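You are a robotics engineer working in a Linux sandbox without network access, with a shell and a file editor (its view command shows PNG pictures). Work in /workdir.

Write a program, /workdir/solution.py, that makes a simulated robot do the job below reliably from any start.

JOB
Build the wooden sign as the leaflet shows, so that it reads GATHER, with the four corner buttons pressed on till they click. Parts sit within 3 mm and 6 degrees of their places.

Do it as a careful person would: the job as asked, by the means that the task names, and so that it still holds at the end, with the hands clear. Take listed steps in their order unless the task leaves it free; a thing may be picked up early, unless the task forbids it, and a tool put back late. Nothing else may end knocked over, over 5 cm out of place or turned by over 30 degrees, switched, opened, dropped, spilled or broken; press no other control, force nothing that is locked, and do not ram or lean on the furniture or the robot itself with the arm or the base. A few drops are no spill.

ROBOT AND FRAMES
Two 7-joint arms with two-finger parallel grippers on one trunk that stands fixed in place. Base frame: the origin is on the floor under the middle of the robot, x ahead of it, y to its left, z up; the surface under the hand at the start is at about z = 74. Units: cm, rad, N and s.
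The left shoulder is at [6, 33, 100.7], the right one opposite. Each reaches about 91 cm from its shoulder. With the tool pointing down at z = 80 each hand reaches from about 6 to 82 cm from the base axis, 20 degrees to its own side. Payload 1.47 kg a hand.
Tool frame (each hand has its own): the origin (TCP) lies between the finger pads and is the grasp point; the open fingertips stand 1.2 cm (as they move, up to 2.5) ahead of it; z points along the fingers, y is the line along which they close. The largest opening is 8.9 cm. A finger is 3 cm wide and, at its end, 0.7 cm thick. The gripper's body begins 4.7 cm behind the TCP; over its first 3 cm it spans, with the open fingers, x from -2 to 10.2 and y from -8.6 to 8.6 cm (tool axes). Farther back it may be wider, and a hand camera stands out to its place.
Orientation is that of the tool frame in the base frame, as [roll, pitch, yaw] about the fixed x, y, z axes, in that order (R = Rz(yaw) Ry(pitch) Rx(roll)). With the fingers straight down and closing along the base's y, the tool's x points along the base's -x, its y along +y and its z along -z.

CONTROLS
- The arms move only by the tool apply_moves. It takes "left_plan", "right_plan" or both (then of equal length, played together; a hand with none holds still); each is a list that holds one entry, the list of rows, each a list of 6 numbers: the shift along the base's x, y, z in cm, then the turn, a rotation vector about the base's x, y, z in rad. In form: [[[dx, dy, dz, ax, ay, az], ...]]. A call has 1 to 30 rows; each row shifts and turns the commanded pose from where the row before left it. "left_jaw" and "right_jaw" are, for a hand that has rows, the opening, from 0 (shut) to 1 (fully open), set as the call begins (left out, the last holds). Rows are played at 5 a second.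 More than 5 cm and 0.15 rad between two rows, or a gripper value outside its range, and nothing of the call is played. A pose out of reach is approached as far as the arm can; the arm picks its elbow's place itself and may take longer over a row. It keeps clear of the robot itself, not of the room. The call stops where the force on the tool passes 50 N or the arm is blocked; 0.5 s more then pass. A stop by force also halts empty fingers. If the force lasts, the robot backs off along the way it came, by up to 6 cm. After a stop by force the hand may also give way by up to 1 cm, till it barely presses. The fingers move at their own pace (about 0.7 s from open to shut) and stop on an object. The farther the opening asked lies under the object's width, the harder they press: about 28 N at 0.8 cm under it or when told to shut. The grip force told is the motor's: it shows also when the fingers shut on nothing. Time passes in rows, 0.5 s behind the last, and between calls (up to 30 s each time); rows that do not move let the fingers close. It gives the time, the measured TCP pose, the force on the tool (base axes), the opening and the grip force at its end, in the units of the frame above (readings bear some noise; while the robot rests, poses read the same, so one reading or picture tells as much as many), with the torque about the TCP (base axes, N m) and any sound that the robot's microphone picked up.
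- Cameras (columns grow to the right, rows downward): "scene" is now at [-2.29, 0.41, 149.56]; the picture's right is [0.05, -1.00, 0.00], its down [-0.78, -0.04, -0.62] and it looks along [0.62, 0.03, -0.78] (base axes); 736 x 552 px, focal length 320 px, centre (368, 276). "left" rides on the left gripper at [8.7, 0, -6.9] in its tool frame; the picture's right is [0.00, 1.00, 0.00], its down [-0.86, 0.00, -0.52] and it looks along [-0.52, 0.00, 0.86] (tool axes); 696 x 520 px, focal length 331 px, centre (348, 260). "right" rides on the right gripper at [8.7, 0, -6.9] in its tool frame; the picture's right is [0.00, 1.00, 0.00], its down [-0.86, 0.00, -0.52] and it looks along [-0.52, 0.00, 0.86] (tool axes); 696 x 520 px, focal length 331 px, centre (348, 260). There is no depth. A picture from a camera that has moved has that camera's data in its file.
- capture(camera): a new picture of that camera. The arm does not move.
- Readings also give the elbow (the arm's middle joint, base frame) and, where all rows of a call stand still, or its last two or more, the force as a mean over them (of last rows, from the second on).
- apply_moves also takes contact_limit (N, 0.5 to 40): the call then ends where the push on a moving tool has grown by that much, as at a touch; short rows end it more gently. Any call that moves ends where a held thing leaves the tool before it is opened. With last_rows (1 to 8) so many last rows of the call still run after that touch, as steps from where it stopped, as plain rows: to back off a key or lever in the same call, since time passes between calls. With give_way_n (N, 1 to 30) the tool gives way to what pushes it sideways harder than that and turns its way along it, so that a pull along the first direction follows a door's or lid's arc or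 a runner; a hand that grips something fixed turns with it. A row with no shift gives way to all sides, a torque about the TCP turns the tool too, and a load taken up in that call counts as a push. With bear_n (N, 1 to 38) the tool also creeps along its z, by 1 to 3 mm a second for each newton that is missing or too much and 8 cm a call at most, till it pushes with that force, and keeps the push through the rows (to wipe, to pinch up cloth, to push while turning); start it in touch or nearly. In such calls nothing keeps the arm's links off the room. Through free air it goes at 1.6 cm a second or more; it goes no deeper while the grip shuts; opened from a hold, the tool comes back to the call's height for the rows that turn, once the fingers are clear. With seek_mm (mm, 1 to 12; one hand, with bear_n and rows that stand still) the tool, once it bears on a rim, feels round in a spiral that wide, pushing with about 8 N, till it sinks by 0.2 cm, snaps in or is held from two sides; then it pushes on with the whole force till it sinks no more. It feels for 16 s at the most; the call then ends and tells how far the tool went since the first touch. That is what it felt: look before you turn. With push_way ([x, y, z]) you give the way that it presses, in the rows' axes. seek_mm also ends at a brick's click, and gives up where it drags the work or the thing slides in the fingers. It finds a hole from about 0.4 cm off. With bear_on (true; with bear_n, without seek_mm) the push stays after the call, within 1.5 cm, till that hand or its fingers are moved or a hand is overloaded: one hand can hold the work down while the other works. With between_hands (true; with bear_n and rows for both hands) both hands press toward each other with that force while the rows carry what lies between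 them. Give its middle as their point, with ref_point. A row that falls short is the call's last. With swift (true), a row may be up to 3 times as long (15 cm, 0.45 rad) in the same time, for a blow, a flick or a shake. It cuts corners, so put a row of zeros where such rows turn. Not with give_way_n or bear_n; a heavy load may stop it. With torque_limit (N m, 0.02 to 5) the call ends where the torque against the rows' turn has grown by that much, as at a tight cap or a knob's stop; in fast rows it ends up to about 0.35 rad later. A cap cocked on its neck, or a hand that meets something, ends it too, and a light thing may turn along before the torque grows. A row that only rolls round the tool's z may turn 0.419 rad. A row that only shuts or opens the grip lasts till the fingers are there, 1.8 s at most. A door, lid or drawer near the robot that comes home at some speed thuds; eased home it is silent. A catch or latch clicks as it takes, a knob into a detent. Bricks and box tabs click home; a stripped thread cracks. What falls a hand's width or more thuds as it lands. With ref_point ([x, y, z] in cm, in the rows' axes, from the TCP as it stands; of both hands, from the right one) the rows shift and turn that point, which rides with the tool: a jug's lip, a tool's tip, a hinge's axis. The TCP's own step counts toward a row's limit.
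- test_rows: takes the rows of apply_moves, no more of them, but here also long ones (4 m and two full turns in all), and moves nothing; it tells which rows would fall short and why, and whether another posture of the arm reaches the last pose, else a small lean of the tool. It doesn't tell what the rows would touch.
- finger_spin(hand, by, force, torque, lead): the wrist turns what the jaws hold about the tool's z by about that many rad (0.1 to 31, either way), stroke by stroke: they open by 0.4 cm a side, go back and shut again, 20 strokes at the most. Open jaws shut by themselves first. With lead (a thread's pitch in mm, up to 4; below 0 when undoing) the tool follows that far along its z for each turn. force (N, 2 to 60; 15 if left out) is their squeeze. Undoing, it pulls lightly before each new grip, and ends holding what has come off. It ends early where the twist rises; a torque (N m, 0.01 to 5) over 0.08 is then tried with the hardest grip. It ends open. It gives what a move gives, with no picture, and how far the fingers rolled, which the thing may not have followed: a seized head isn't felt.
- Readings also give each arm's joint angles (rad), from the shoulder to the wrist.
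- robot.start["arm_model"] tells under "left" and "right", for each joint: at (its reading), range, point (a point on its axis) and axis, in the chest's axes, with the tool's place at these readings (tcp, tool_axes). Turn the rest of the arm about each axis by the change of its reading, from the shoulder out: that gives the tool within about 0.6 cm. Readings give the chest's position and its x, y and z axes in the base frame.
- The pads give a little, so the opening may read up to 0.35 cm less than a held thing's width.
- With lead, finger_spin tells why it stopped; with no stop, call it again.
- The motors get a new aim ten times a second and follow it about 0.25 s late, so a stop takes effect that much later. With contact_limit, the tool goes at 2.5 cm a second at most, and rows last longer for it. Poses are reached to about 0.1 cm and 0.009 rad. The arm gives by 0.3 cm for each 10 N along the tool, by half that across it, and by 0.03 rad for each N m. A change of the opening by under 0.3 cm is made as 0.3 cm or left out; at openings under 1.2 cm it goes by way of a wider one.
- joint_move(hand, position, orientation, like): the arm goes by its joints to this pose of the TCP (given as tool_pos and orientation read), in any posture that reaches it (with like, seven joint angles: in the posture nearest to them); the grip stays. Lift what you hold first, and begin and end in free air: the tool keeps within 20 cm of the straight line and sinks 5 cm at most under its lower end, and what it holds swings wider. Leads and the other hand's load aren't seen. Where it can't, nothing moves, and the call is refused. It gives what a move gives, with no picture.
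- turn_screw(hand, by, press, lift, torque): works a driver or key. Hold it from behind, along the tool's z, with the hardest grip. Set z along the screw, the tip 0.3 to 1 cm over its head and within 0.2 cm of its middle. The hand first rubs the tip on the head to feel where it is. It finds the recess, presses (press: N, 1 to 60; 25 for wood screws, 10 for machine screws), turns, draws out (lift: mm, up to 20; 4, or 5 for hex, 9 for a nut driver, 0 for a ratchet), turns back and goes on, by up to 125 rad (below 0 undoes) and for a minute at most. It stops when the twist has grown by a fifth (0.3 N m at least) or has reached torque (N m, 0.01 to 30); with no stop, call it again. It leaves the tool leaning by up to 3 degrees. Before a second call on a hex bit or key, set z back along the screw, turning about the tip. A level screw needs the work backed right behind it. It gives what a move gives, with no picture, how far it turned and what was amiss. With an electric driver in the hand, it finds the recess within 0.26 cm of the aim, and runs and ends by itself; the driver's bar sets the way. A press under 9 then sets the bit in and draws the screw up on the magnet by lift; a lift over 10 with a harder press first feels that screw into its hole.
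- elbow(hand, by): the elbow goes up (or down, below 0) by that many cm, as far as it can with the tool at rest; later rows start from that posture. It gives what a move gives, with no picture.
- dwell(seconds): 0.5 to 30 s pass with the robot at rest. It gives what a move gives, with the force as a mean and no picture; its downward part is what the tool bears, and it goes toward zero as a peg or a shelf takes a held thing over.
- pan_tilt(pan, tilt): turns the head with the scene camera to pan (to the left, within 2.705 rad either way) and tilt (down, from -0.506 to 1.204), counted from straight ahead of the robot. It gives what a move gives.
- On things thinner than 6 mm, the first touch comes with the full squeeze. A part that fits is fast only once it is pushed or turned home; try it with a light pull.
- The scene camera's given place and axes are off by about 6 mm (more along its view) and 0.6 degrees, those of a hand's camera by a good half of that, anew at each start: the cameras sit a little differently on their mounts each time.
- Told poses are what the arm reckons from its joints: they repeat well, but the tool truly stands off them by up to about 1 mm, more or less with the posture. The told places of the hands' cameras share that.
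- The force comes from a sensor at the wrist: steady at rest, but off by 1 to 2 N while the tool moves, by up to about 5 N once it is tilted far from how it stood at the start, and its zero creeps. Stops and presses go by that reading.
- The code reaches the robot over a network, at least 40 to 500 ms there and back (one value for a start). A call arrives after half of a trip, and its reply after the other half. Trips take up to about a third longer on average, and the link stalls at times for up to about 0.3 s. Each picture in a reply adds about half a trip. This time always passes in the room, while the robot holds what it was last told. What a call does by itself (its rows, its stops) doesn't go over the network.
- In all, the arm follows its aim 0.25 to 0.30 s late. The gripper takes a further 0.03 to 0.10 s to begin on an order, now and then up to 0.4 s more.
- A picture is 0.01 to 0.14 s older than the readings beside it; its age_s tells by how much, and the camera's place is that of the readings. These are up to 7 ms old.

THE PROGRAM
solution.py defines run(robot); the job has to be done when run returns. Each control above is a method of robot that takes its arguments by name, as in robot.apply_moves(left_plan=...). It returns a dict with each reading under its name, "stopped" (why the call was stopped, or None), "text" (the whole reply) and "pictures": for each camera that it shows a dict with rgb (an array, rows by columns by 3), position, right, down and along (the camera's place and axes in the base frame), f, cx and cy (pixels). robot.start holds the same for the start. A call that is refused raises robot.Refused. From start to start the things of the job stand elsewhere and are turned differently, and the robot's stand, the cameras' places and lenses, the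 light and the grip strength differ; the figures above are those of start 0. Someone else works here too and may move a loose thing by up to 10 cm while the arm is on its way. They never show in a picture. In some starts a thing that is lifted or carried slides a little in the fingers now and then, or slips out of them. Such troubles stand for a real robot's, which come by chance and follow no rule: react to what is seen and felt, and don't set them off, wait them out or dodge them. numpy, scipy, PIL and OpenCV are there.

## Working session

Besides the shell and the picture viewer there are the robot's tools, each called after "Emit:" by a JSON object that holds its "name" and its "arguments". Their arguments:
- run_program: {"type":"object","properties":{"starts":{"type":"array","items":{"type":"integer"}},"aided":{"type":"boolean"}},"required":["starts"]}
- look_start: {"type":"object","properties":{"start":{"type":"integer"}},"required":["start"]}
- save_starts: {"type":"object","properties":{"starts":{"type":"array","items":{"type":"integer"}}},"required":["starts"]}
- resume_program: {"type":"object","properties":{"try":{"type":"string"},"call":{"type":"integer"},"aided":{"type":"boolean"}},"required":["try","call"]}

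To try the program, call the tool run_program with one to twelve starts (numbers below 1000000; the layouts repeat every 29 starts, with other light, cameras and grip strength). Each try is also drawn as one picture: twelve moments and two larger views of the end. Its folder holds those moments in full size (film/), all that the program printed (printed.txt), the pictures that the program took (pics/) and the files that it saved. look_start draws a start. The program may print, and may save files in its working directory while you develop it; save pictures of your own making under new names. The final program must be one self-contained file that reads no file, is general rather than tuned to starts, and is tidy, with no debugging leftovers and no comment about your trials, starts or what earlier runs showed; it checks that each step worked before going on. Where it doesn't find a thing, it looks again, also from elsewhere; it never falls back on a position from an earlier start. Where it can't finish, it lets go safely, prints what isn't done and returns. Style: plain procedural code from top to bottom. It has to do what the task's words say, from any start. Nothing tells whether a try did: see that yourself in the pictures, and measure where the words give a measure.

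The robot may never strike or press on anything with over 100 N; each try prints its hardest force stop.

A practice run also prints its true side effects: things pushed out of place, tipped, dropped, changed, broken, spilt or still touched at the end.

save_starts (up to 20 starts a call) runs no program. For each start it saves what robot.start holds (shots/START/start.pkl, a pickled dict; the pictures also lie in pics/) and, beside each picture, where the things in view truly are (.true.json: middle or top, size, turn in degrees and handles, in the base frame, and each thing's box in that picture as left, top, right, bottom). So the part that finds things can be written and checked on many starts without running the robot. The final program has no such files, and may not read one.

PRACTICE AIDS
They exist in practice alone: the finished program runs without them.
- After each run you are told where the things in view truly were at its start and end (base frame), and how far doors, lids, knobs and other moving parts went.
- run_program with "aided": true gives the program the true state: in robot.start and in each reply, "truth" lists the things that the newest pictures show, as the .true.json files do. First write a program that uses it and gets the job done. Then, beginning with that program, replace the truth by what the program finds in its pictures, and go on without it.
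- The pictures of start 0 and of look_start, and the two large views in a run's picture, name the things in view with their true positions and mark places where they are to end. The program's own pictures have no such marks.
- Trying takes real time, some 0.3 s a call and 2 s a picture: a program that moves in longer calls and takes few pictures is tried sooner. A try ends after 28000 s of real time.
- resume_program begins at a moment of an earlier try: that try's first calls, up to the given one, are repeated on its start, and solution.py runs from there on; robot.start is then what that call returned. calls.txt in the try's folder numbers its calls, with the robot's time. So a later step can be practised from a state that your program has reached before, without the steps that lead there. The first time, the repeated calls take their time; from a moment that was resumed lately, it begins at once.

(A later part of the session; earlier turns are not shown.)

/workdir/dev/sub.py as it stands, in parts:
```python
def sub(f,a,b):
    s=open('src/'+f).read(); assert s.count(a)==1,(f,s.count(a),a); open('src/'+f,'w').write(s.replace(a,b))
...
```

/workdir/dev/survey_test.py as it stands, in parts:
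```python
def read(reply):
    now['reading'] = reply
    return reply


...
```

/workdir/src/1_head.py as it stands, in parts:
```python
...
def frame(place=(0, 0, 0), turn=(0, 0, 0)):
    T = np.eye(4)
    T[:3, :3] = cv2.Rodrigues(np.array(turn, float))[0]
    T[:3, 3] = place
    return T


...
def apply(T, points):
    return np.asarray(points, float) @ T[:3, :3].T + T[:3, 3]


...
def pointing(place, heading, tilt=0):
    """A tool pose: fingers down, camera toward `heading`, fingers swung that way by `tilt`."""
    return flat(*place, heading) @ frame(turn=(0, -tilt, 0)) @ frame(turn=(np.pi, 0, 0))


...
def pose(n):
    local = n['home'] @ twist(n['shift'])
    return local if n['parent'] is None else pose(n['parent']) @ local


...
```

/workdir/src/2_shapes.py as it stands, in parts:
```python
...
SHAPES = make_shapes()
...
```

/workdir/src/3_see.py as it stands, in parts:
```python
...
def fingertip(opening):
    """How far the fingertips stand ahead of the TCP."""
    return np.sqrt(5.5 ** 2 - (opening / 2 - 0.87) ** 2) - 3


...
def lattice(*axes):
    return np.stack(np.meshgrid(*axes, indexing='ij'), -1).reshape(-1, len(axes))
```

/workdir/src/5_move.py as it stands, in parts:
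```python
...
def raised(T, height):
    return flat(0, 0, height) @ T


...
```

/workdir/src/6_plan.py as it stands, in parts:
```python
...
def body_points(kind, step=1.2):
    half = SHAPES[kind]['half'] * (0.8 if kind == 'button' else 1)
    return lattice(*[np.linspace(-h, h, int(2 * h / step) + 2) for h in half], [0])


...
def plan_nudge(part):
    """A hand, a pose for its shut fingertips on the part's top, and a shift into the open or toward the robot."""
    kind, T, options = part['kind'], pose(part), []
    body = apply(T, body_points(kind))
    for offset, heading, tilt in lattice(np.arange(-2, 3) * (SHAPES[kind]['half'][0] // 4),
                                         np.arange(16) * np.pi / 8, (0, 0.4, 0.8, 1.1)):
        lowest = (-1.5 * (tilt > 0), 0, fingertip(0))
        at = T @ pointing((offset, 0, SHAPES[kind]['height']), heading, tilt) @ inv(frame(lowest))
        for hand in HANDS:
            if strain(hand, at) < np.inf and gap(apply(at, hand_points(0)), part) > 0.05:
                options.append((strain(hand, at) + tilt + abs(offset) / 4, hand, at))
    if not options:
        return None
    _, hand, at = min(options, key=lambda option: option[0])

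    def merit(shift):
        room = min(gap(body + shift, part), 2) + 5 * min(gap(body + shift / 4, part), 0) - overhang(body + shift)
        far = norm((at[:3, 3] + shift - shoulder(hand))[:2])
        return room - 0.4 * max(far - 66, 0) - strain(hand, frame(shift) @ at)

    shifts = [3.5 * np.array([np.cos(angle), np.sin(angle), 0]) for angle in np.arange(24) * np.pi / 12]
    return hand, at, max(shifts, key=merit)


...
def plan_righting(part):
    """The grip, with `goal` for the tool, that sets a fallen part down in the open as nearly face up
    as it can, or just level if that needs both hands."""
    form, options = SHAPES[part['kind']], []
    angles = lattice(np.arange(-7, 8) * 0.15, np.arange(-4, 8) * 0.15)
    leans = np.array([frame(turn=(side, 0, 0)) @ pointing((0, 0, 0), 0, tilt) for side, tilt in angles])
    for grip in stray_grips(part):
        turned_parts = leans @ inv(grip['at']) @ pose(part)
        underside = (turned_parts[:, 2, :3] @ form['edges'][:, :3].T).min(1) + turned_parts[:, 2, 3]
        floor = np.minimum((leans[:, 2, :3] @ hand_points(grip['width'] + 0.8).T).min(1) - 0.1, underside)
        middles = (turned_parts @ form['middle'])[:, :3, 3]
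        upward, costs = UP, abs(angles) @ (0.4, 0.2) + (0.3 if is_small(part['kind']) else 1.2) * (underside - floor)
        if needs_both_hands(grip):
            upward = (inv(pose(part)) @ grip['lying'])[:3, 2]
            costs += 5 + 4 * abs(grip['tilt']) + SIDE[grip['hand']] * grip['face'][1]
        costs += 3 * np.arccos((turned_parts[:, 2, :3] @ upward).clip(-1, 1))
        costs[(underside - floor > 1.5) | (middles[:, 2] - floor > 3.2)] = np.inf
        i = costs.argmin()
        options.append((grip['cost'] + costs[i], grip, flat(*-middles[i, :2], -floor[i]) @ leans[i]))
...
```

```bash
cd /workdir && cat src/1_head.py src/5_move.py
```

```text
"""Builds the wooden sign GATHER with two arms and their hand cameras.

The parts are found by colour and then measured by fitting their edges to the
pictures; the same fit calibrates the cameras. The backer is drawn to a place
that both arms reach, and the parts go on in the leaflet's order, one hand
placing while the other watches. Lengths are in cm, angles in rad.
"""
import re

import cv2
import numpy as np
from numpy.linalg import inv, norm
from scipy.spatial.transform import Rotation

HANDS = ('left', 'right')
SIDE = {'left': 1, 'right': -1}
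OTHER = {'left': 'right', 'right': 'left'}
UP = np.array([0.0, 0.0, 1.0])

now = {}      # the robot, its last reading, the table, the camera mounts, the maps
parts = []    # the parts of the sign, in the order in which they go on


# ---------------------------------------------------------------- poses (4 x 4 matrices)

def frame(place=(0, 0, 0), turn=(0, 0, 0)):
    T = np.eye(4)
    T[:3, :3] = cv2.Rodrigues(np.array(turn, float))[0]
    T[:3, 3] = place
    return T


def flat(x, y, z=0, angle=0):
    return frame((x, y, z), (0, 0, angle))


def twist(v):
    return frame(v[:3], v[3:])


def turn_of(T):
    return Rotation.from_matrix(T[:3, :3]).as_rotvec()


def angle_of(T):
    """Which way a frame's x points on the table, however it is tipped about its y."""
    return np.arctan2(-T[0, 1], T[1, 1])


def apply(T, points):
    return np.asarray(points, float) @ T[:3, :3].T + T[:3, 3]


def wrap(angle):
    return (angle + np.pi) % (2 * np.pi) - np.pi


def pointing(place, heading, tilt=0):
    """A tool pose: fingers down, camera toward `heading`, fingers swung that way by `tilt`."""
    return flat(*place, heading) @ frame(turn=(0, -tilt, 0)) @ frame(turn=(np.pi, 0, 0))


MOUNT = frame((8.7, 0, -6.9), (0, -0.5435, 0)) @ flat(0, 0, 0, np.pi / 2)    # a hand's camera, roughly


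def node(home, slack, parent=None, **more):
    """A pose that fits may shift from `home` in its parent's frame, by about `slack` on each axis."""
    return dict(home=home, shift=np.zeros(6), slack=slack, parent=parent, **more)


def pose(n):
    local = n['home'] @ twist(n['shift'])
    return local if n['parent'] is None else pose(n['parent']) @ local


def rehang(n, parent, home, slack):
    n.update(parent=parent, home=home, shift=np.zeros(6), slack=slack)


LYING = (3, 3, 0.01, 0.001, 0.001, 0.5)
SEATED = (0.03, 0.03, 0.02, 0.002, 0.001, 0.004)
GRIPPED = (0.15, 0.1, 0.1, 0.015, 0.03, 0.015)
ANYHOW = (1, 1, 1, 0.2, 0.2, 0.2)
ARM = (0.05, 0.05, 0.04, 0.001, 0.001, 0.001)
MOUNTED = (0.5, 0.5, 0.7, 0.01, 0.01, 0.01)


# ---------------------------------------------------------------- moving the arms

STILL = [0.0] * 6
WIDEST = 8.9
TOUCH = 12    # N; a push that tells of a touch even with the tool tilted far
STEP, TURN_STEP = 0.1, np.radians(0.5)    # the finest steps that the arms make


def reading(hand, name):
    return now['reading'][f'{hand}_{name}']


def tool(hand):
    return frame(reading(hand, 'tool_pos'), Rotation.from_euler('xyz', reading(hand, 'orientation')).as_rotvec())


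def raised(T, height):
    return flat(0, 0, height) @ T


def shoulder(hand):
    return np.array([6, 33 * SIDE[hand], 100.7])


def nearer_hand(T):
    return 'left' if T[1, 3] > 0 else 'right'


def bearing(hand, T):
    return np.arctan2(*(T[:3, 3] - shoulder(hand))[1::-1])


def strain(hand, T):
    """How awkward a tool pose is for the arm: 0 is easy, infinite is out of reach or too near the
    wall on the left. The elbow swings outward as the hand rolls inward."""
    wrist = T[:3, 3] - 24.7 * T[:3, 2]
    x, y, z = (wrist - shoulder(hand)) @ T[:3, :3]
    stretch, roll = np.hypot(np.hypot(x, y) - 7.6, z), np.arctan2(y, x)
    if not 18 < stretch < 63.6 or abs(roll) > 2.6 or SIDE[hand] * T[1, 3] < -22:
        return np.inf
    gripper = T[1, 3] + max(8 * abs(T[1, 1]), 10.5 * T[1, 0] + 2 * abs(T[1, 1]))
    elbow = 32.3 + 0.4 * wrist[1] + 11 * np.clip(-roll, 0, 1.2) if hand == 'left' else -np.inf
    past_wall = max(gripper, wrist[1] + 7, elbow) - now['wall']
    if past_wall > 1:
        return np.inf
    return max(0, stretch - 61.5) * 0.5 + max(0, abs(roll) - 2.1) * 2 + max(0, past_wall + 2) * 0.3


def within_reach(hand, T):
    """The pose, drawn toward the shoulder and away from the wall as far as the arm needs."""
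    back = np.array([np.cos(bearing(hand, T)), np.sin(bearing(hand, T)), 0])
    shifts = [frame(-d * way) for d in range(25) for way in (back, np.array([0, SIDE[hand], 0]))]
    return next((shift @ T for shift in shifts if strain(hand, shift @ T) < 0.7), T)


def rows_to(hand, goal, pace):
    """Rows along a straight line, turning the way round that the wrist allows."""
    start = tool(hand)
    first, last = angle_of(start) + np.pi, angle_of(goal) + np.pi
    joint = SIDE[hand] * reading(hand, 'joint angles')[6]
    roll = wrap(first - bearing(hand, start))
    if abs(roll) > 2.5:
        roll = joint + wrap(roll - joint)
    swing = bearing(hand, goal) + wrap(last - bearing(hand, goal)) - bearing(hand, start) - roll
    upright = flat(0, 0, 0, -first) @ start
    lean, shift = turn_of(flat(0, 0, 0, -last) @ goal @ inv(upright)), goal[:3, 3] - start[:3, 3]
    count = int(max(norm(shift), 33 * np.hypot(swing, norm(lean))) / pace) + 1
    turns = [flat(0, 0, 0, first + swing * s) @ frame(turn=lean * s) @ upright for s in np.linspace(0, 1, count + 1)]
    return [np.r_[shift / count, turn_of(b @ inv(a))] for a, b in zip(turns, turns[1:])]


def play(hand, rows, opening=None, **options):
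    """Plays the rows and lets the arm settle; tells whether nothing stopped it."""
    rows = [[float(value) for value in row] for row in rows] + [STILL] * 2
    if opening is not None:
        options[hand + '_jaw'] = float(min(opening / WIDEST, 1))
    for first in range(0, len(rows), 30):
        now['reading'] = now['robot'].apply_moves(**{hand + '_plan': [rows[first:first + 30]]}, **options)
        now['clicks'] += bool(re.search('heard.*(snap|click)', now['reading']['text']))
        if now['reading']['stopped']:
            return False
    return True


def row_to(hand, goal):
    return np.r_[(goal - tool(hand))[:3, 3], turn_of(goal @ inv(tool(hand)))]


def is_at(hand, goal):
    return norm(row_to(hand, goal)[:3]) < 0.5 and norm(row_to(hand, goal)[3:]) < 0.03


def small_steps(row):
    count = int(max(norm(row[:3]), 20 * norm(row[3:]))) + 1
    return [row / count] * count


def travel(hand, goal, opening=None, pace=4.4, **options):
    """Tells whether the tool got there."""
    play(hand, rows_to(hand, goal, pace), opening, **options)
    return is_at(hand, goal)


def glide(hand, goal, **options):
    """Like travel, but slowly and by the shortest turn, for a tool that leans sideways."""
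    play(hand, small_steps(row_to(hand, goal)), **options)
    return is_at(hand, goal)


def rise(hand, height, pace=1.5, **options):
    """Goes straight up, or down, by a whole number of steps."""
    count = int(abs(height) / pace) + 1
    return play(hand, [(0, 0, round(height / STEP) * STEP / count, 0, 0, 0)] * count, **options)


def set_jaw(hand, opening):
    orders = {hand + '_plan': [[STILL]], hand + '_jaw': float(min(opening / WIDEST, 1))}
    now['reading'] = now['robot'].apply_moves(**orders)
    play(hand, [])


def rest(hand):
    """Takes an empty hand up and out of the way, with the elbow high again."""
    place = pointing((36, 44 * SIDE[hand], 102), 0.3 * SIDE[hand], 0.2)
    clear = pose(now['table'])[2, 3] + 12 - tool(hand)[2, 3]
    if clear > 0:
        rise(hand, clear, 3)
    travel(hand, place, WIDEST)
    try:
        now['reading'] = now['robot'].joint_move(
            hand=hand, position=place[:3, 3].tolist(), like=[0, -0.7, 0, 2.5, 0, 1.1, 0],
            orientation=Rotation.from_matrix(place[:3, :3]).as_euler('xyz').tolist())
    except now['robot'].Refused:
        pass


def told_mount(hand):
    """The camera's pose in the tool's frame, as the robot tells it."""
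    return inv(tool(hand)) @ told_camera(now['robot'].capture(camera=hand)['pictures'][hand])


def look(hand):
    view = make_view(hand, now['robot'].capture(camera=hand)['pictures'][hand], reading(hand, 'grip_width'))
    for part in parts:
        if part['state'] == 'held' and part['parent']['hand'] == hand:
            part['parent'] = view
    return view


def look_from(hand, x, y, height, heading, tilt):
    """Takes a picture with the camera at this place over the table; y and heading are to the hand's own side."""
    T = pointing((0, 0, 0), heading * SIDE[hand], tilt)
    T[:3, 3] = on_table(x, y * SIDE[hand])[:3, 3] + height * UP - (T @ MOUNT)[:3, 3]
    travel(hand, within_reach(hand, T), WIDEST)
    return look(hand)


def tour(stations):
    """Pictures of the table from these stations, taken by one hand after the other."""
    views = []
    for hand in HANDS:
        views += [look_from(hand, *station) for station in stations]
        rest(hand)
    return views


OVERVIEW = [(52, 47, 36, 0.2, 0.4), (74, 42, 33, 0, 0.54), (70, 12, 34, -0.3, 0.54), (50, 14, 30, -0.3, 0.3)]
ALL_ROUND = [(55, 20, 24, 1.3, 0), (60, 12, 22, 0.9, 0.6), (58, 4, 24, -2, 0.1), (56, 22, 22, -1.8, 0.7)]
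CLOSER = [(50, 50, 22, 0.8, 0.1), (70, 50, 22, 0.5, 0.5), (80, 30, 24, 0, 0.7), (72, 8, 22, -0.4, 0.6),
          (58, 28, 20, -1.2, 0.3), (48, 8, 22, -1.2, 0.1)]


def examine(part, place):
    """Looks at this place from four sides; tells whether the part lies there."""
    hand, views = nearer_hand(on_table(*place)), []
    spot = on_table(*place, bearing(hand, on_table(*place)))
    for heading in (-2, -0.7, 0.7, 2):
        over = pointing((0, 0, 14), heading) @ flat(6, 0)
        poses = [spot @ frame(turn=(0, -tilt, 0)) @ over for tilt in (0, 0.3, 0.6)]
        T = next((T for T in poses if strain(hand, T) < 0.7), within_reach(hand, poses[int(place[0] > 70) * 2]))
        if strain(hand, T) < np.inf:
            travel(hand, T, WIDEST)
            views.append(look(hand))
    rest(hand)
    return len(views) > 1 and fit_anyhow(views, part, place)


def hunt(views, part):
    """Examines the place where the part was last noted, and then those where its colour shows."""
    last = pose(part)
    places = [place for place in [last[:2, 3]] + stray_places(views, part) if at_cells(now['top'], place)]
    if not any(examine(part, place) for place in places):
        lay(part, last)
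        part['state'] = 'lost'


def find_parts(views, doubted=None):
    """Brings the noted places of the loose parts up to date, examining any that is missing or doubted."""
    for part in by_size():
        if part['state'] == 'loose' and home_in(nearest_views(views, part), part, False) < 0.45:
            part['state'] = 'lost'
    for part in by_size():
        if part['state'] == 'lost':
            search(views, part)
    for part in parts[1:]:
        if part['state'] == 'lost' or part is doubted:
            hunt(views, part)


def take_stock(doubted=None):
    """Looks the table over, and once more from closer by if a part is missing."""
    find_parts(tour(OVERVIEW), doubted)
    if in_state('lost'):
        find_parts(tour(OVERVIEW + CLOSER))


def survey(kinds, stations):
    """Maps the table, calibrates the cameras and finds parts of these kinds, all afresh."""
    parts[:] = [node(np.eye(4), LYING, kind=kind, state='lost', failures=0) for kind in kinds]
    now['mounts'] = {hand: node(told_mount(hand), MOUNTED) for hand in HANDS}
    views = tour(stations)
    map_table(views)
    calibrate(views)
    find_parts(views)
    fixed = np.uint8(~now['bare'] & (distance_to(covered(in_state('loose', 'astray'))) > 2.5))
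    now['off limits'] = cv2.morphologyEx(fixed, cv2.MORPH_OPEN, np.ones((4, 4))) | (now['top'] == 0)
```

```bash
cd /workdir && cat src/2_shapes.py; cat dev/show.py dev/debug.py dev/sub.py dev/inject_rails.py dev/inject_off.py
```

```text
# ---------------------------------------------------------------- the parts
# A part's x runs along it, the fingers close along its y, and z = 0 is its underside.
# An edge sample is: point, direction, the normals of its two faces, and whether it shows
# as a crease too or only as an outline.

POSTS = [(x, y) for x in (-15, 15) for y in (-6.5, 6.5)]
PEGS = [(-12.67, 1.43), (-10.13, -1.64), (-8.53, -1.85), (-6.28, 1.85), (-3.95, 1.85), (-1.59, -1.85),
        (0.66, 1.85), (3.94, -1.85), (5.26, 1.85), (8.55, -1.85), (9.86, 1.85), (13.14, -1.85)]
LETTER_PLACES = 4.6 * np.arange(6) - 11.5
OUTLINES = {  # x, y in 0.1 mm, with the letter to the left of each loop
    'G': ['184 192 132 214 72 227 13 230 -52 224 -107 206 -153 174 -187 125 -205 64 -210 -2 -206 -62 -189 -123 '
          '-157 -171 -111 -206 -57 -226 8 -230 72 -228 133 -216 182 -195 182 -82 210 -82 210 6 12 6 12 -82 '
          '42 -82 36 -118 1 -131 -29 -117 -37 -83 -35 89 -25 118 6 128 36 116 43 88 41 54 183 54'],
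    'A': ['98 230 -98 230 -188 -131 -210 -131 -210 -230 -25 -230 -25 -131 -56 -131 -47 -87 23 -87 31 -131 '
          '-2 -131 -2 -230 210 -230 210 -131 189 -131', '-12 100 11 -22 -36 -22'],
    'T': ['210 230 -210 230 -210 85 -112 85 -112 130 -80 130 -80 -131 -118 -131 -118 -230 118 -230 118 -131 '
          '80 -131 80 130 112 130 112 85 210 85'],
    'H': ['210 230 10 230 10 131 35 131 35 44 -35 44 -35 131 -10 131 -10 230 -210 230 -210 131 -184 131 '
          '-184 -131 -210 -131 -210 -230 -10 -230 -10 -131 -35 -131 -35 -36 35 -36 35 -131 10 -131 10 -230 '
          '210 -230 210 -131 184 -131 184 131 210 131'],
    'E': ['210 230 -210 230 -210 131 -180 131 -180 -131 -210 -131 -210 -230 210 -230 210 -38 68 -38 68 -131 '
          '-3 -131 -3 -30 51 -30 51 41 -3 41 -3 131 68 131 68 50 210 50'],
    'R': ['71 230 -210 230 -210 131 -184 131 -184 -131 -210 -131 -210 -230 9 -230 9 -131 -27 -131 -27 -39 '
          '1 -39 29 -52 34 -90 34 -230 210 -230 210 -131 184 -131 184 -79 171 -36 131 -14 167 14 185 59 '
          '188 109 176 165 148 201 111 221', '-27 131 7 131 28 119 32 84 26 49 3 37 -27 37']}
TINTS = {  # log(red / green), log(blue / green) and log(brightness), less the table's
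    'backer': (0.16, -0.01, 0.33), 'white slat': (0.07, 0.19, 0.43), 'teal slat': (-0.37, 0.18, 0.05),
    'long rail': (0.37, 0.05, -0.37), 'short rail': (0.37, 0.05, -0.37), 'button': (0.3, -0.55, 0.05),
    'G': (1.22, 0.24, 0.1), 'A': (0.57, -0.39, 0.3), 'T': (0.17, -0.65, 0.3),
    'H': (-0.51, -0.39, -0.22), 'E': (-0.29, 0.73, 0.1), 'R': (0.47, 0.81, 0.0)}


def edge(a, b, one, two, crease=1, step=0.25):
    a, b = np.array(a, float), np.array(b, float)
    count = max(1, round(norm(b - a) / step))
    along = (np.arange(count)[:, None] + 0.5) / count
    return np.c_[a + along * (b - a), np.tile(np.r_[(b - a) / norm(b - a), one, two, crease], (count, 1))]


def ring(x, y, z, radius, slope_one, slope_two, crease=1):
    angles = np.linspace(0, 2 * np.pi, 12 + int(24 * radius), endpoint=False)
    out = np.c_[np.cos(angles), np.sin(angles), 0 * angles]
    faces = [out * np.cos(slope) + UP * np.sin(slope) for slope in (slope_one, slope_two)]
    return np.c_[out * radius + (x, y, z), np.cross(UP, out), faces[0], faces[1], np.full(len(out), crease)]


def turned(x, y, foot, profile):
    """An upright cylinder that goes over into this profile of radii and heights."""
    radius, neck = profile[0]
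    steps = np.diff([(radius, foot), *profile, (0, profile[-1][1])], axis=0)
    slopes = np.arctan2(-steps[:, 0], steps[:, 1])
    edges = [ring(x, y, foot, radius, -np.pi / 2, 0)]
    edges += [ring(x, y, z, r, below, above, 0) for (r, z), below, above in zip(profile, slopes, slopes[1:])]
    for angle in np.linspace(0, 2 * np.pi, 32, endpoint=False):
        one, out, two = ((np.cos(angle + d), np.sin(angle + d), 0) for d in (-np.pi / 32, 0, np.pi / 32))
        at = np.multiply(out, radius) + (x, y, 0)
        edges.append(edge(at + foot * UP, at + neck * UP, one, two, 0, 0.15))
    return np.vstack(edges)


def pin(x, y, radius, foot, top, chamfer):
    return turned(x, y, foot, [(radius, top - chamfer), (radius - chamfer, top)])


def holes(places, radius, bottom=None, top=None):
    """The rims of holes that open at these heights of an underside and a top."""
    return np.vstack([ring(x, y, z, radius, np.pi, slope) for x, y in places
                      for z, slope in ((bottom, -np.pi / 2), (top, np.pi / 2)) if z is not None])


def prism(loop, bottom, top):
    edges = []
    for before, a, b in zip(np.roll(loop, 1, 0), loop, np.roll(loop, -1, 0)):
        last, out = (np.r_[d[1], -d[0], 0] / norm(d) for d in (a - before, b - a))
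        step = 0.5 if norm(b - a) > 10 else 0.2
        edges += [edge([*a, top], [*b, top], out, UP, 1, step), edge([*a, bottom], [*b, bottom], out, -UP, 1, step)]
        if np.cross(last, out)[2] > 0:
            edges.append(edge([*a, bottom], [*a, top], last, out, 0))
    return np.vstack(edges)


def oblong(half_x, half_y):
    return np.array([(half_x, half_y), (-half_x, half_y), (-half_x, -half_y), (half_x, -half_y)], float)


def box(half_x, half_y, bottom, top, x=0, y=0):
    return (x - half_x, y - half_y, bottom), (x + half_x, y + half_y, top)


def lapped(half, lap, cut):
    """A rail whose ends keep the heights `lap` and lack the heights `cut`."""
    whole, middle = prism(oblong(half, 1), *lap), prism(oblong(half - 2, 1), *cut)
    return np.vstack([whole[(abs(whole[:, 2] - 0.8) > 0.01) | (abs(whole[:, 0]) > half - 2)],
                      middle[(abs(middle[:, 2] - 0.8) > 0.01) | (abs(middle[:, 0]) > half - 2.01)],
                      holes([(1 - half, 0), (half - 1, 0)], 0.425, *lap)])


def shape(outline, height, edges, boxes):
    return dict(outline=outline, half=outline.max(0), height=height, edges=np.vstack(edges), boxes=np.array(boxes),
                size=np.r_[outline.max(0), height / 2], middle=flat(0, 0, height / 2))


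def make_shapes():
    slat, rim = oblong(16, 2.475), ring(0, 0, 0, 1, 0, 0)[:, :2]
    dome = [(np.cos(a), 1.03 + 0.57 * np.sin(a)) for a in np.arange(8) * np.pi / 16]
    shapes = {
        'backer': shape(oblong(16, 7.5), 0.85,
                        [prism(oblong(16, 7.5), 0, 0.85)] + [pin(x, y, 0.39, 0.85, 4.4, 0.1) for x, y in POSTS]
                        + [pin(x, 0, 0.29, 0.85, 1.75, 0.1) for x in (-15, 15)],
                        [box(16, 7.5, 0, 0.85)] + [box(0.3, 0.3, 0, 4.4, x, y) for x, y in POSTS]),
        'white slat': shape(slat, 1,
                            [prism(slat, 0, 1), holes([(-15, 0), (15, 0)], 0.33, 0, 1)]
                            + [pin(x, y, 0.25, 1, 1.72, 0.12) for x, y in PEGS],
                            [box(16, 2.475, 0, 1)] + [box(0.2, 0.2, 0, 1.7, x, y) for x, y in PEGS]),
        'teal slat': shape(slat, 1, [prism(slat, 0, 1), holes([(-15, -1.5), (15, -1.5)], 0.43, top=1)],
                           [box(16, 2.475, 0, 1)]),
        'long rail': shape(oblong(16, 1), 1.6, [lapped(16, (0, 0.8), (0.8, 1.6))],
                           [box(16, 1, 0, 0.8), box(14, 1, 0, 1.6)]),
        'short rail': shape(oblong(7.5, 1), 1.6, [lapped(7.5, (0.8, 1.6), (0, 0.8))],
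                            [box(7.5, 1, 0.8, 1.6), box(5.5, 1, 0, 1.6)]),
        'button': shape(rim, 1.6, [turned(0, 0, 0, dome), holes([(0, 0)], 0.42, 0)],
                        [box(0.9, 0.4, 0, 1.1), box(0.4, 0.9, 0, 1.1), box(0.7, 0.7, 0, 1.1), box(0.35, 0.35, 0, 1.5)]),
    }
    for i, (letter, texts) in enumerate(OUTLINES.items()):
        loops = [np.array(text.split(), float).reshape(-1, 2) / 100 for text in texts]
        sockets = holes(np.subtract(PEGS[2 * i:2 * i + 2], (LETTER_PLACES[i], 0)), 0.24, 0)
        walls = [prism(loop, 0, 1.6) for loop in loops]
        shapes[letter] = shape(loops[0], 1.6, walls + [sockets], [box(2.1, 2.3, 0, 1.6)])
    return shapes


SHAPES = make_shapes()


def is_long(kind):
    return SHAPES[kind]['half'][0] > 10


def is_small(kind):
    return SHAPES[kind]['half'][0] < 3


def in_state(*states):
    return [part for part in parts if part['state'] in states]


def misfit(part, goal):
    """How far the part's corners are from where `goal` has them."""
    if part['kind'] == 'button':
        return norm((pose(part) - goal)[:3, 3])
    corners = np.c_[oblong(*SHAPES[part['kind']]['half']), np.zeros(4)]
    return norm(apply(pose(part), corners) - apply(goal, corners), axis=1).max()


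import sys
sys.path.insert(0,'dev')
exec(open('dev/off.py').read())
_L={}
def getlog(run):
    if run not in _L: _L[run]=pickle.load(open(f'runs/{run}/log.pkl','rb'))
    return _L[run]
def restore(run,i,after=0):
    """view i with the state as it was at view i+after"""
    import copy
    L=getlog(run); l=L[i]; st=copy.deepcopy(L[min(i+after,len(L)-1)]['state'])
    pic=dict(l['pic'],rgb=cv2.imread(f'runs/{run}/v{i:03d}.png')[...,::-1])
    now['mounts']=st['mounts'];now['table']=st['table'];now['table tint']=st['tint'];now['reading']=l['r']
    parts[:]=st['parts']
    v=make_view(l['h'],pic,l['r'][l['h']+'_grip_width']);v['rgb']=pic['rgb'];v['id']=i
    for p in parts:
        if p['state']=='held' and p['parent']['hand']==l['h']: p['parent']=v
    return v
def crop(v,ps,centre,size,s):
    im=draw(v,ps,s); u=project(v,np.array([centre]))[0]*s
    x0=int(np.clip(u[0]-size/2,0,im.shape[1]-size));y0=int(np.clip(u[1]-size/2,0,im.shape[0]-size))
    return im[y0:y0+size,x0:x0+size]
def sheet(ims,cols):
    ims=list(ims)+[np.zeros_like(ims[0])]*(-len(ims)%cols)
    return np.vstack([np.hstack(ims[i:i+cols]) for i in range(0,len(ims),cols)])
if __name__=='__main__' and len(sys.argv)>2:
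    ims=[]
    for a in sys.argv[2:]:
        v=restore(sys.argv[1],int(a.rstrip('r')))
        im=draw(v,[] if a.endswith('r') else [p for p in parts if p['state']!='lost'],1)
        cv2.putText(im,a,(5,20),0,.7,(0,0,255),2);ims.append(im)
    cv2.imwrite('/tmp/o.png',sheet(ims,min(len(ims),2 if len(ims)<5 else 3)))


# ================= development only
import pickle, time, traceback, copy
np.set_printoptions(precision=3, suppress=True, linewidth=200)
DBG = dict(n=0, log=[], truth=None, views=[], calls=0)
NAMES={'sign backer':'backer','white slat':'white slat','teal slat':'teal slat','long frame rail':'long rail','short frame rail':'short rail','gold corner button':'button','red letter':'G','orange letter':'A','yellow letter':'T','green letter':'H','blue letter':'E','purple letter':'R'}
OUT = open('dbg.txt', 'w')
def say(*a):
    print('%5.0f #%d' % (now['reading']['t'], DBG['calls']), *a, file=OUT, flush=True)
def brief(*a):
    say(*a); DBG.setdefault('brief', []).append(' '.join(str(x) for x in a))
def hook(name, after=None, before=None):
    f = globals()[name]
    def g(*a, **k):
        if before: before(*a, **k)
        r = f(*a, **k)
        if after: after(r, *a, **k)
        return r
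    globals()[name] = g
def a_view(v, hand, picture, opening):
    v['id'] = DBG['n']; DBG['n'] += 1; v['rgb'] = picture['rgb']
    cv2.imwrite('v%03d.png' % v['id'], picture['rgb'][..., ::-1])
    DBG['log'].append(dict(h=hand, pic={k: x for k, x in picture.items() if k != 'rgb'}, r={k: x for k, x in now['reading'].items() if k not in ('pictures', 'text', 'arm_model')}))
    DBG['views'] = DBG['views'][-1:] + [v]
hook('make_view', a_view)
def light(n, memo):
    if n is None: return None
    if id(n) not in memo:
        memo[id(n)] = {k: copy.deepcopy(x) for k, x in n.items() if k not in ('parent', 'slopes', 'grain', 'tint', 'rgb')}
        memo[id(n)]['parent'] = light(n['parent'], memo)
    return memo[id(n)]
def state():
    memo = {}
    return dict(parts=[light(p, memo) for p in parts], table=light(now['table'], memo), mounts={h: light(m, memo) for h, m in now['mounts'].items()}, tint=now.get('table tint'))
def a_look(v, hand): DBG['log'][-1]['state'] = state()
hook('look', a_look)
def a_play(r, hand, rows, opening=None, **o):
    R = now['reading']
    if R['stopped'] and 'left the tool' in R['stopped']: brief('  SLIP', [p['kind'] for p in parts if p['state'] == 'held'], R[hand + '_tool_pos'])
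    if R['stopped'] and 'blocked' in R['stopped']: brief('  BLOCKED', hand, R['stopped'][30:90])
    if not r or 'contact_limit' in o:
        say('  play', hand, len(rows), np.sum(rows, 0) if len(rows) else '', o, 'z', R[hand + '_tool_pos'][2], 'F', R[hand + '_wrist_force'], 'T', R[hand + '_torque'], 'w', R[hand + '_grip_width'], (R['stopped'] or '')[:75])
hook('play', a_play)
def a_travel(r, hand, goal, *a, **k):
    if not r: brief('  TRAVEL SHORT', hand, goal[:3, 3], (tool(hand) - goal)[:3, 3], turn_of(tool(hand) @ inv(goal)), reading(hand, 'joint angles'), now['reading']['stopped'])
hook('travel', a_travel)
hook('home_in', lambda r, views, part, any_: say('  home_in', part['kind'], 'v', [v['id'] for v in views], '%.2f' % r, spot_of(pose(part))) if len(views) == 1 or r < .55 else None)
hook('search', lambda r, views, part: say('  search', part['kind'], r, spot_of(pose(part))) if now.get('off limits') is not None or not r else None)
def b_pick(g):
    say('PICK', g['part']['kind'], g['hand'], spot_of(pose(g['part'])), 'hold', g['hold'][:3, 3], 'tilt %.2f' % np.arccos(-g['hold'][2, 2].clip(-1, 1)), 'askew', g['askew'], 'cost %.1f %.1f' % (g['cost'], g['crowding']), 'open %.1f' % g['opening'], 'spot' in g and spot_of(g['spot']), g.get('drop'))
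hook('pick_up', lambda r, g: (say if r else brief)('  picked' if r else 'PICK FAILED', g['part']['kind'], reading(g['hand'], 'grip_width'), reading(g['hand'], 'joint angles')), b_pick)
hook('put_down', lambda r, g, s: (say if r else brief)('  put_down', g['part']['kind'], r))
hook('tidy_up', None, lambda g: brief('TIDY', g['part']['kind'], g['part']['state']))
hook('choose_site', lambda r, s: say('SITE', r, spot_of(pose(parts[0])), [p['kind'] for p in in_the_way(r)] if r is not None else ''))
hook('draw_backer', lambda r, s: say('DRAWN', spot_of(pose(parts[0]))))
hook('survey', lambda r, *a: say('SURVEY', pose(now['table'])[2], [m['shift'] for m in now['mounts'].values()], [p['kind'] for p in parts if p['state'] == 'lost']))
def a_study(r, g):
    p = g['part']; views = DBG['views'][-2:] if is_long(p['kind']) else DBG['views'][-1:]
    e = inv(seat_of(g)) @ pose(p)
    say('  study', r, 'v', [v['id'] for v in views], 'err', e[:3, 3], np.degrees(turn_of(e)).round(2), 'inhand', p['shift'][:3], np.degrees(p['shift'][3:]).round(2), 'agree %.2f %.2f' % (agreement(views, p), agreement(views, parts[0])), 'sign', spot_of(pose(parts[0])) * (1, 1, 57.296))
hook('study', a_study)
hook('sink', lambda r, g, e: None if r else brief('  SINK FAILED', g['part']['kind']))
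hook('sits_well', lambda r, g: None if r else brief('  NOT SEATED', g['part']['kind']))
hook('press', None, lambda g, a, f: brief('  PRESS', g['part']['kind'], a, f))
hook('put_on', lambda r, g, s: (say if r else brief)('  put_on', g['part']['kind'], r))
_run = run
def run(robot):
    for name in ('apply_moves', 'capture', 'joint_move', 'dwell'):
        def counted(*a, _f=getattr(robot, name), **k):
            DBG['calls'] += 1
            r = _f(*a, **k)
            if 'truth' in r and r.get('pictures'): DBG['truth'] = r['truth']
            for line in r.get('text', '').splitlines():
                if any(w in line.lower() for w in ('sound', 'click', 'thud', 'heard')): say('  SOUND', line, [k for k in r if 'sound' in k])
            return r
        setattr(robot, name, counted)
    t0 = time.process_time()
    try:
        _run(robot)
    except Exception:
        print(traceback.format_exc()[-900:])
    pickle.dump(DBG['log'], open('log.pkl', 'wb')); pickle.dump((DBG.get('exams'), now.get('off limits'), now.get('top')), open('exams.pkl', 'wb'))
    print('\n'.join(x[:110] for x in DBG.get('brief', [])[:10]))
    print('placed', sum(p['state'] == 'placed' for p in parts), 'pics', DBG['n'], 'cpu %.0f' % (time.process_time() - t0))

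def a_anyhow(r, views, part, place):
    T = pose(part); m = T @ SHAPES[part['kind']]['middle']
    DBG.setdefault('exams', []).append(dict(ids=[v['id'] for v in views], part=[i for i, p in enumerate(parts) if p is part][0], place=place, T=T, truth=DBG.get('truth'), ok=r))
    say('  EXAMINED', part['kind'], part['state'], 'v', [v['id'] for v in views], 'mid', m[:3, 3], 'up', T[:3, 2], 'agree %.2f' % agreement(views, part), [(t['centre'], t['tilt']) for t in DBG.get('truth') or [] if NAMES.get(t['name']) == part['kind'] and norm(np.array(t['centre'][:2]) - place) < 15])
hook('fit_anyhow', a_anyhow)
def a_right(g, part):
    if g is None: return brief('  NO RIGHTING PLAN', part['kind'])
    P = g['goal'] @ inv(g['at']) @ pose(part)
    say('RIGHTING', part['kind'], g['hand'], 'at', g['at'][:3, 3], 'z', g['at'][:3, 2], 'goal', g['goal'][:3, 3], 'z', g['goal'][:3, 2], 'tip %.0f -> %.0f' % (np.degrees(np.arccos(pose(part)[2, 2].clip(-1, 1))), np.degrees(np.arccos(P[2, 2].clip(-1, 1)))), 'cost %.1f' % g['cost'])
hook('plan_righting', a_right)
hook('plan_nudge', lambda r, p: brief('NUDGE', p['kind'], spot_of(pose(p)), r and (r[0], r[1][:3, 3], r[1][:3, 2], r[2])))
hook('set_jaw', lambda r, h, o: say('  jaw', h, o, reading(h, 'grip_width')) if o == 0 else None)
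_agreement = agreement
def b_insp():
    global agreement
    def logged(views, part, lengthwise=True):
        r = _agreement(views, part, lengthwise); DBG.setdefault('insp', []).append('%s %.2f' % (part['kind'][:2], r)); return r
    agreement = logged
hook('inspect_sign', lambda r: say('INSPECT v', DBG['n'] - 4, DBG.get('insp')), b_insp)
import os
if os.path.exists('/workdir/dev/inject.py'): exec(open('/workdir/dev/inject.py').read())
def sub(f,a,b):
    s=open('src/'+f).read(); assert s.count(a)==1,(f,s.count(a),a); open('src/'+f,'w').write(s.replace(a,b))
def repl(f,name,new):
    """replace the top-level def `name` by `new`"""
    import re
    s=open('src/'+f).read(); m=re.search(r'^def %s\(.*?(?=\n\n\n|\n*\Z)'%name,s,re.S|re.M); assert m,name
    open('src/'+f,'w').write(s[:m.start()]+new.strip('\n')+s[m.end():])
# exercises the righting of rails and slats
hook('glide', lambda r, h, g, **k: say('  glide', h, r, row_to(h, g), reading(h, 'joint angles'), reading(h, 'wrist_force'), reading(h, 'elbow'), now['reading']['stopped']))
hook('turn_over', lambda r, g: brief('TURN OVER', g['part']['kind'], g['hand'], g['face'].round(1), g['tilt'], r))
def settle(part):
    for _ in range(4):
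        brief('STATE', part['kind'], part['state'], pose(part)[:3, 2])
        if part['state'] != 'astray': return
        set_right(part)
def fake(part, roll):
    m = SHAPES[part['kind']]['middle']
    rehang(part, None, pose(part) @ m @ frame(turn=(roll, 0, 0)) @ inv(m), ANYHOW); part['state'] = 'astray'
    set_right(part)
def to_side(part):
    grip = plan_parking(part, HANDS)
    if grip['hold'][2, 2] > -0.99 or grip['askew']:
        park(part, HANDS); grip = plan_parking(part, HANDS)
    if grip['hold'][2, 2] > -0.99 or grip['askew']: return
    if not pick_up(grip): return tidy_up(grip)
    hand, taker = grip['hand'], OTHER[grip['hand']]
    M = pointing((52, 0, 91), 0)
    carry(grip, M)
    glide(hand, frame((52, 0, 91), (-SIDE[hand] * np.pi / 2, 0, 0)) @ pointing((0, 0, 0), 0))
    mid = (tool(hand) @ part['home'] @ SHAPES[part['kind']]['middle'])[:3, 3]
    mid[0] = 52 + (5.5 if mid[0] >= 52 else -5.5)
    take = pointing(mid + (0, 0, 2.2), 0)
    travel(taker, raised(take, 10), 3.2); ok = glide(taker, take, contact_limit=TOUCH); set_jaw(taker, 0)
    set_jaw(hand, 3.5); glide(hand, tool(hand) @ flat(0, 0, -8)); glide(hand, pointing((52, 20 * SIDE[hand], 91), 0)); rest(hand)
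    g = dict(grip, hand=taker)
    spots = [s for _, s in free_spots(part, [taker]) if strain(taker, s @ pointing((0, 0, 3), 0)) < .1 and s[0, 3] > 50]
    spot = spots[np.random.RandomState().randint(min(len(spots), 30))]
    carry(g, spot @ pointing((0, 0, 10), 0)); rise(taker, -7, .4, contact_limit=5); set_jaw(taker, 3); rest(taker)
    lay(part, spot); part['state'] = 'lost'; examine(part, spot[:2, 3])
def fill(slot):
    now['keep clear'] = 0 * now['off limits']
    pick = lambda kind: min((p for p in parts if p['kind'] == kind), key=lambda p: pose(p)[0, 3] * (1 if 'short' in kind else -1))
    for kind in ['short rail', 'long rail', 'short rail']:
        part = pick(kind)
        if part['state'] == 'loose': to_side(part); settle(part)
    for kind in [['long rail', 'short rail'][np.random.RandomState().randint(2)]]:
        part = pick(kind); fake(part, np.pi); settle(part)
    print('\n'.join(x[:110] for x in DBG.get('brief', [])[10:]))
    return False
# drops parts on purpose, to exercise the recovery
INJ = dict(rng=np.random.RandomState(), done=set(), n=0)
_carry_over = carry_over
def carry_over(grip, goal):
    part, rng, hand = grip['part'], INJ['rng'], grip['hand']
    chance = {'white slat': .3, 'teal slat': .3, 'long rail': .35, 'short rail': .35, 'button': .3}.get(part['kind'], .3)
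    if 'place' not in grip or id(part) in INJ['done'] or INJ['n'] >= 5 or rng.rand() > chance:
        INJ['done'].add(id(part)) if 'place' in grip else None
        return _carry_over(grip, goal)
    INJ['done'].add(id(part)); INJ['n'] += 1
    small = SHAPES[part['kind']]['half'][0] < 3
    if rng.rand() < .5:
        mode = 'sign'
        _carry_over(grip, flat(*rng.uniform(-3, 3, 2)) @ goal @ flat(0, 0, 0, rng.uniform(-.5, .5)))
    else:
        mode = 'tumble'
        spots = [s for _, s in free_spots(part, [hand]) if strain(hand, s @ grip['hold']) < .1 and 50 < s[0, 3] < 62]
        if spots: _carry_over(grip, spots[0])
        if 'slat' not in part['kind']:
            travel(hand, raised(tool(hand), 1) @ frame(turn=(0, -rng.uniform(.7, 1.2), 0) if small else (rng.choice([-1, 1]) * rng.uniform(.6, 1.1), 0, 0)))
    brief('INJECT', part['kind'], mode)
    set_jaw(hand, WIDEST); set_jaw(hand, 0)
    return False
```

```bash
cd /workdir && cp -r src /tmp/src_029 && grep -n -E "SLIP|EXAMINED|NO RIGHT|PICK" runs/029_start167/dbg.txt | head -24; python - <<'E'
exec(open('dev/sub.py').read())
sub('6_plan.py','''    kind, T, options = part['kind'], pose(part), []
    body = apply(T, body_points(kind))
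    for offset, heading, tilt in lattice(np.arange(-2, 3) * (SHAPES[kind]['half'][0] // 4),
                                         np.arange(16) * np.pi / 8, (0, 0.4, 0.8, 1.1)):
        lowest = (-1.5 * (tilt > 0), 0, fingertip(0))
        at = T @ pointing((offset, 0, SHAPES[kind]['height']), heading, tilt) @ inv(frame(lowest))
''','''    form, options = SHAPES[part['kind']], []
    body, middle = apply(pose(part), body_points(part['kind'])), pose(part) @ form['middle']
    top = raised(middle, 1 / max(abs(middle[2, :3]) / form['size']))
    for offset, heading, tilt in lattice(np.arange(-2, 3) * (form['half'][0] // 4),
                                         np.arange(16) * np.pi / 8, (0, 0.4, 0.8, 1.1)):
        lowest = (-1.5 * (tilt > 0), 0, fingertip(0))
        at = pointing(apply(top, (offset, 0, 0)), heading, tilt) @ inv(frame(lowest))
''')
E
cat dev/off.py dev/mk.sh; grep -n "NUDGE" runs/*/dbg.txt | grep -v None | head -20
```

```text
13:   88 #44 PICK long rail right [45.613  8.851  1.607] hold [0.    0.    2.998] tilt 0.00 askew False cost 0.0 0.0 open 3.2 [ 58. -44.  -0.] None
22:  154 #66 PICK long rail right [52.646 10.272  1.645] hold [0.    0.    2.998] tilt 0.00 askew False cost 0.0 0.0 open 3.2 [ 73.    -29.      0.131] None
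36:  257 #123 PICK white slat left [62.021 41.403 -0.007] hold [0.    0.    2.661] tilt 0.00 askew False cost 0.0 0.0 open 6.1 False 0
52:  325 #173 PICK teal slat left [58.416 33.883 -0.009] hold [2.    0.    2.661] tilt 0.00 askew False cost 0.2 0.0 open 6.1 False 0.7
56:  339 #182   SLIP ['teal slat'] [60.5, 33.91, 82.4]
58:  339 #182 PICK FAILED teal slat 1.36 [0.026, 0.422, -0.047, 1.92, 0.033, 0.796, -0.052]
62:  399 #217   EXAMINED teal slat loose v [62, 63, 64, 65] mid [58.546 33.863 74.478] up [-0. -0.  1.] agree 0.97 []
63:  399 #217 PICK teal slat left [61.973 58.396  2.554] hold [2.    0.    2.661] tilt 0.00 askew False cost 0.2 0.0 open 6.1 False 0.7
71:  444 #235   SLIP ['teal slat'] [56.14, 13.02, 82.79]
78:  506 #270   EXAMINED teal slat astray v [78, 79, 80, 81] mid [54.688  9.167 75.907] up [0.274 0.005 0.962] agree 0.83 []
86:  579 #297   EXAMINED teal slat loose v [82, 83, 84, 85] mid [64.019 11.953 74.472] up [-0. -0.  1.] agree 0.96 []
87:  579 #297 PICK teal slat left [58.552 33.844 -0.018] hold [2.    0.    2.661] tilt 0.00 askew False cost 0.2 0.0 open 6.1 False 0.7
99:  658 #336 PICK teal slat left [64.02  11.953  1.706] hold [2.    0.    2.661] tilt 0.00 askew False cost 0.3 0.0 open 6.1 False 0.7
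114:  734 #384 PICK long rail right [ 72.985 -29.043   0.133] hold [0.    0.    2.998] tilt 0.00 askew False cost 0.0 0.0 open 3.2 False 0
127:  798 #425 PICK long rail right [ 58.038 -43.9     0.003] hold [0.    0.    2.998] tilt 0.00 askew False cost 0.0 0.7 open 3.2 False 0
140:  862 #466 PICK short rail right [ 59.13  -16.242   3.008] hold [2.    0.    2.998] tilt 0.00 askew False cost 0.3 0.0 open 3.2 False 0
153:  916 #497 PICK short rail right [ 78.272 -12.757   1.439] hold [-0.65   0.     3.377] tilt 0.70 askew False cost 2.1 0.0 open 3.2 False 0
157:  931 #506   SLIP ['short rail'] [78.18, -13.41, 83.58]
159:  931 #506 PICK FAILED short rail 0.0 [0.138, 1.093, -0.112, 0.887, 0.876, 1.152, -1.716]
175:  992 #541   EXAMINED short rail astray v [162, 163, 164, 165] mid [ 80.71  -13.39   74.925] up [ 0.996 -0.091  0.01 ] agree 0.83 []
176:  992 #541   NO RIGHTING PLAN short rail
192: 1059 #571   EXAMINED short rail astray v [174, 175, 176, 177] mid [ 80.7   -13.387  74.951] up [ 0.996 -0.092  0.006] agree 0.77 []
193: 1059 #571   NO RIGHTING PLAN short rail
209: 1124 #601   EXAMINED short rail astray v [186, 187, 188, 189] mid [ 80.68  -13.389  74.967] up [ 0.996 -0.092  0.005] agree 0.74 []
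import sys,pickle,glob,json,time,os
sys.path.insert(0,'dev')
from layouts import things
for f in sorted(glob.glob('src/[1-7]_*.py')): exec(compile(open(f).read(),f,'exec'))
np.set_printoptions(precision=3,suppress=True,linewidth=170)
now['wall']=55
def load(run):
    L=pickle.load(open(f'runs/{run}/log.pkl','rb'))
    now['mounts']={h:node(MOUNT,(.5,.5,.5,.01,.01,.01)) for h in HANDS}
    now['table']=node(flat(0,0,74),(1e-4,1e-4,1,.001,.001,1e-6))
    V=[]
    for l in L:
        v=make_view(l['h'],l['pic'],l['r'][l['h']+'_grip_width']);v['rgb']=l['pic']['rgb'];V.append(v)
    return L,V
def draw(v,ps,s=1.5):
    im=cv2.resize(v['rgb'][...,::-1],None,fx=s,fy=s,interpolation=cv2.INTER_CUBIC)
    for p in ps:
        P,off,w,_=measure(v,p,2)
        for u,o,k in zip(project(v,P),off,w): cv2.circle(im,(int((u[0]*s-.5)*16),int((u[1]*s-.5)*16)),12,(255,0,255) if k>.1 and abs(o)<1 else (255,255,0),-1,cv2.LINE_AA,4)
    return im
RUNS=sorted(os.path.basename(r) for r in glob.glob('runs/01[01]_*'))
NAMES={'sign backer':'backer','white slat':'white slat','teal slat':'teal slat','long frame rail':'long rail','short frame rail':'short rail','gold corner button':'button','red letter':'G','orange letter':'A','yellow letter':'T','green letter':'H','blue letter':'E','purple letter':'R'}
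def newparts():
    now["keep clear"]=0
    parts.clear()
    for k in ['backer','white slat']+['teal slat','long rail','short rail']*2+['button']*4+list('GATHER'): parts.append(node(np.eye(4),LYING,kind=k,state="lost",failures=0))
def check(s):
    out=[]
    T=things(s%29)
    for p in parts:
        if p['state']=='lost': out.append(p['kind']+' LOST');continue
        x=spot_of(pose(p));c=[t for t in T if NAMES[t['name']]==p['kind']]
        t=min(c,key=lambda t:norm(x[:2]-t['centre'][:2]));d=norm(x[:2]-t['centre'][:2])
        a=wrap(x[2]-np.radians(t['yaw'])-(np.pi/2 if p['kind']=='short rail' else 0))
        if p['kind'] in('backer','long rail','short rail'): a=wrap(2*a)/2
        if p['kind']=='button': a=0
        if d>.15 or abs(a)>.03: out.append(f"{p['kind']} {x[:2].round(1)} d{d:.2f} a{np.degrees(a):.0f}")
    return out
cd /workdir; cat src/[1-7]_*.py > solution.py; [ "$1" = final ] || cat dev/debug.py >> solution.py; python -m py_compile solution.py && wc -l solution.py
runs/017_start3/dbg.txt:95:  688 #351 NUDGE teal slat [68.339 -4.653 -2.002] ('left', array([68.967, -5.071, 78.687]), array([ 0.02 , -0.362, -0.932]), array([-1.75 ,  3.031,  0.   ]))
runs/017_start3/dbg.txt:108:  770 #388 NUDGE teal slat [66.523 -1.874 -1.814] ('left', array([67.252, -2.314, 78.654]), array([-0.101, -0.383, -0.918]), array([0. , 3.5, 0. ]))
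runs/018_start65/dbg.txt:145:  994 #437 NUDGE teal slat [64.938 -1.308  1.744] ('right', array([64.954, -1.312, 78.247]), array([-0.005,  0.001, -1.   ]), array([ 1.75 , -3.031,  0.   ]))
runs/018_start65/dbg.txt:153: 1094 #474 NUDGE teal slat [64.987 -1.41   1.745] ('right', array([64.999, -1.417, 78.252]), array([-0.004,  0.002, -1.   ]), array([ 1.75 , -3.031,  0.   ]))
runs/018_start65/dbg.txt:161: 1195 #511 NUDGE teal slat [65.021 -1.411  1.745] ('right', array([65.026, -1.414, 78.239]), array([-0.001,  0.001, -1.   ]), array([ 1.75 , -3.031,  0.   ]))
runs/018_start65/dbg.txt:169: 1296 #548 NUDGE teal slat [65.035 -1.433  1.745] ('right', array([65.043, -1.439, 78.25 ]), array([-0.002,  0.001, -1.   ]), array([ 1.75 , -3.031,  0.   ]))
runs/018_start65/dbg.txt:177: 1396 #585 NUDGE teal slat [65.068 -1.46   1.745] ('right', array([65.08 , -1.466, 78.257]), array([-0.004,  0.002, -1.   ]), array([ 1.75 , -3.031,  0.   ]))
runs/018_start65/dbg.txt:185: 1496 #622 NUDGE teal slat [65.082 -1.467  1.745] ('right', array([65.093, -1.471, 78.258]), array([-0.003,  0.001, -1.   ]), array([ 1.75 , -3.031,  0.   ]))
runs/018_start65/dbg.txt:193: 1596 #659 NUDGE teal slat [65.094 -1.494  1.745] ('right', array([65.115, -1.5  , 78.248]), array([-0.006,  0.001, -1.   ]), array([ 1.75 , -3.031,  0.   ]))
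runs/018_start65/dbg.txt:201: 1696 #696 NUDGE teal slat [65.118 -1.5    1.745] ('right', array([65.135, -1.503, 78.226]), array([-0.005,  0.001, -1.   ]), array([ 1.75 , -3.031,  0.   ]))
runs/018_start65/dbg.txt:209: 1796 #733 NUDGE teal slat [65.154 -1.517  1.745] ('right', array([65.176, -1.517, 78.23 ]), array([-0.007, -0.   , -1.   ]), array([ 1.75 , -3.031,  0.   ]))
runs/018_start65/dbg.txt:217: 1896 #770 NUDGE teal slat [65.166 -1.521  1.745] ('right', array([65.191, -1.524, 78.244]), array([-0.007,  0.001, -1.   ]), array([ 1.75 , -3.031,  0.   ]))
runs/018_start65/dbg.txt:225: 1997 #807 NUDGE teal slat [65.176 -1.549  1.745] ('right', array([65.201, -1.551, 78.248]), array([-0.007,  0.   , -1.   ]), array([ 1.75 , -3.031,  0.   ]))
runs/018_start65/dbg.txt:233: 2097 #844 NUDGE teal slat [65.24  -1.579  1.745] ('right', array([65.261, -1.582, 78.23 ]), array([-0.006,  0.001, -1.   ]), array([ 1.75 , -3.031,  0.   ]))
runs/018_start65/dbg.txt:241: 2198 #881 NUDGE teal slat [65.242 -1.585  1.744] ('right', array([65.254, -1.587, 78.26 ]), array([-0.004,  0.   , -1.   ]), array([ 1.75 , -3.031,  0.   ]))
runs/018_start65/dbg.txt:249: 2297 #918 NUDGE teal slat [65.273 -1.607  1.745] ('right', array([65.288, -1.611, 78.255]), array([-0.005,  0.001, -1.   ]), array([ 1.75 , -3.031,  0.   ]))
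runs/018_start65/dbg.txt:257: 2396 #955 NUDGE teal slat [65.278 -1.62   1.745] ('right', array([65.302, -1.623, 78.245]), array([-0.007,  0.001, -1.   ]), array([ 1.75 , -3.031,  0.   ]))
runs/018_start65/dbg.txt:265: 2496 #992 NUDGE teal slat [65.299 -1.648  1.745] ('right', array([65.328, -1.651, 78.25 ]), array([-0.008,  0.001, -1.   ]), array([ 1.75 , -3.031,  0.   ]))
runs/018_start65/dbg.txt:273: 2595 #1029 NUDGE teal slat [65.322 -1.659  1.744] ('right', array([65.335, -1.663, 78.239]), array([-0.004,  0.001, -1.   ]), array([ 1.75 , -3.031,  0.   ]))
runs/018_start65/dbg.txt:281: 2695 #1066 NUDGE teal slat [65.349 -1.671  1.744] ('right', array([65.362, -1.678, 78.243]), array([-0.004,  0.002, -1.   ]), array([ 1.75 , -3.031,  0.   ]))
```

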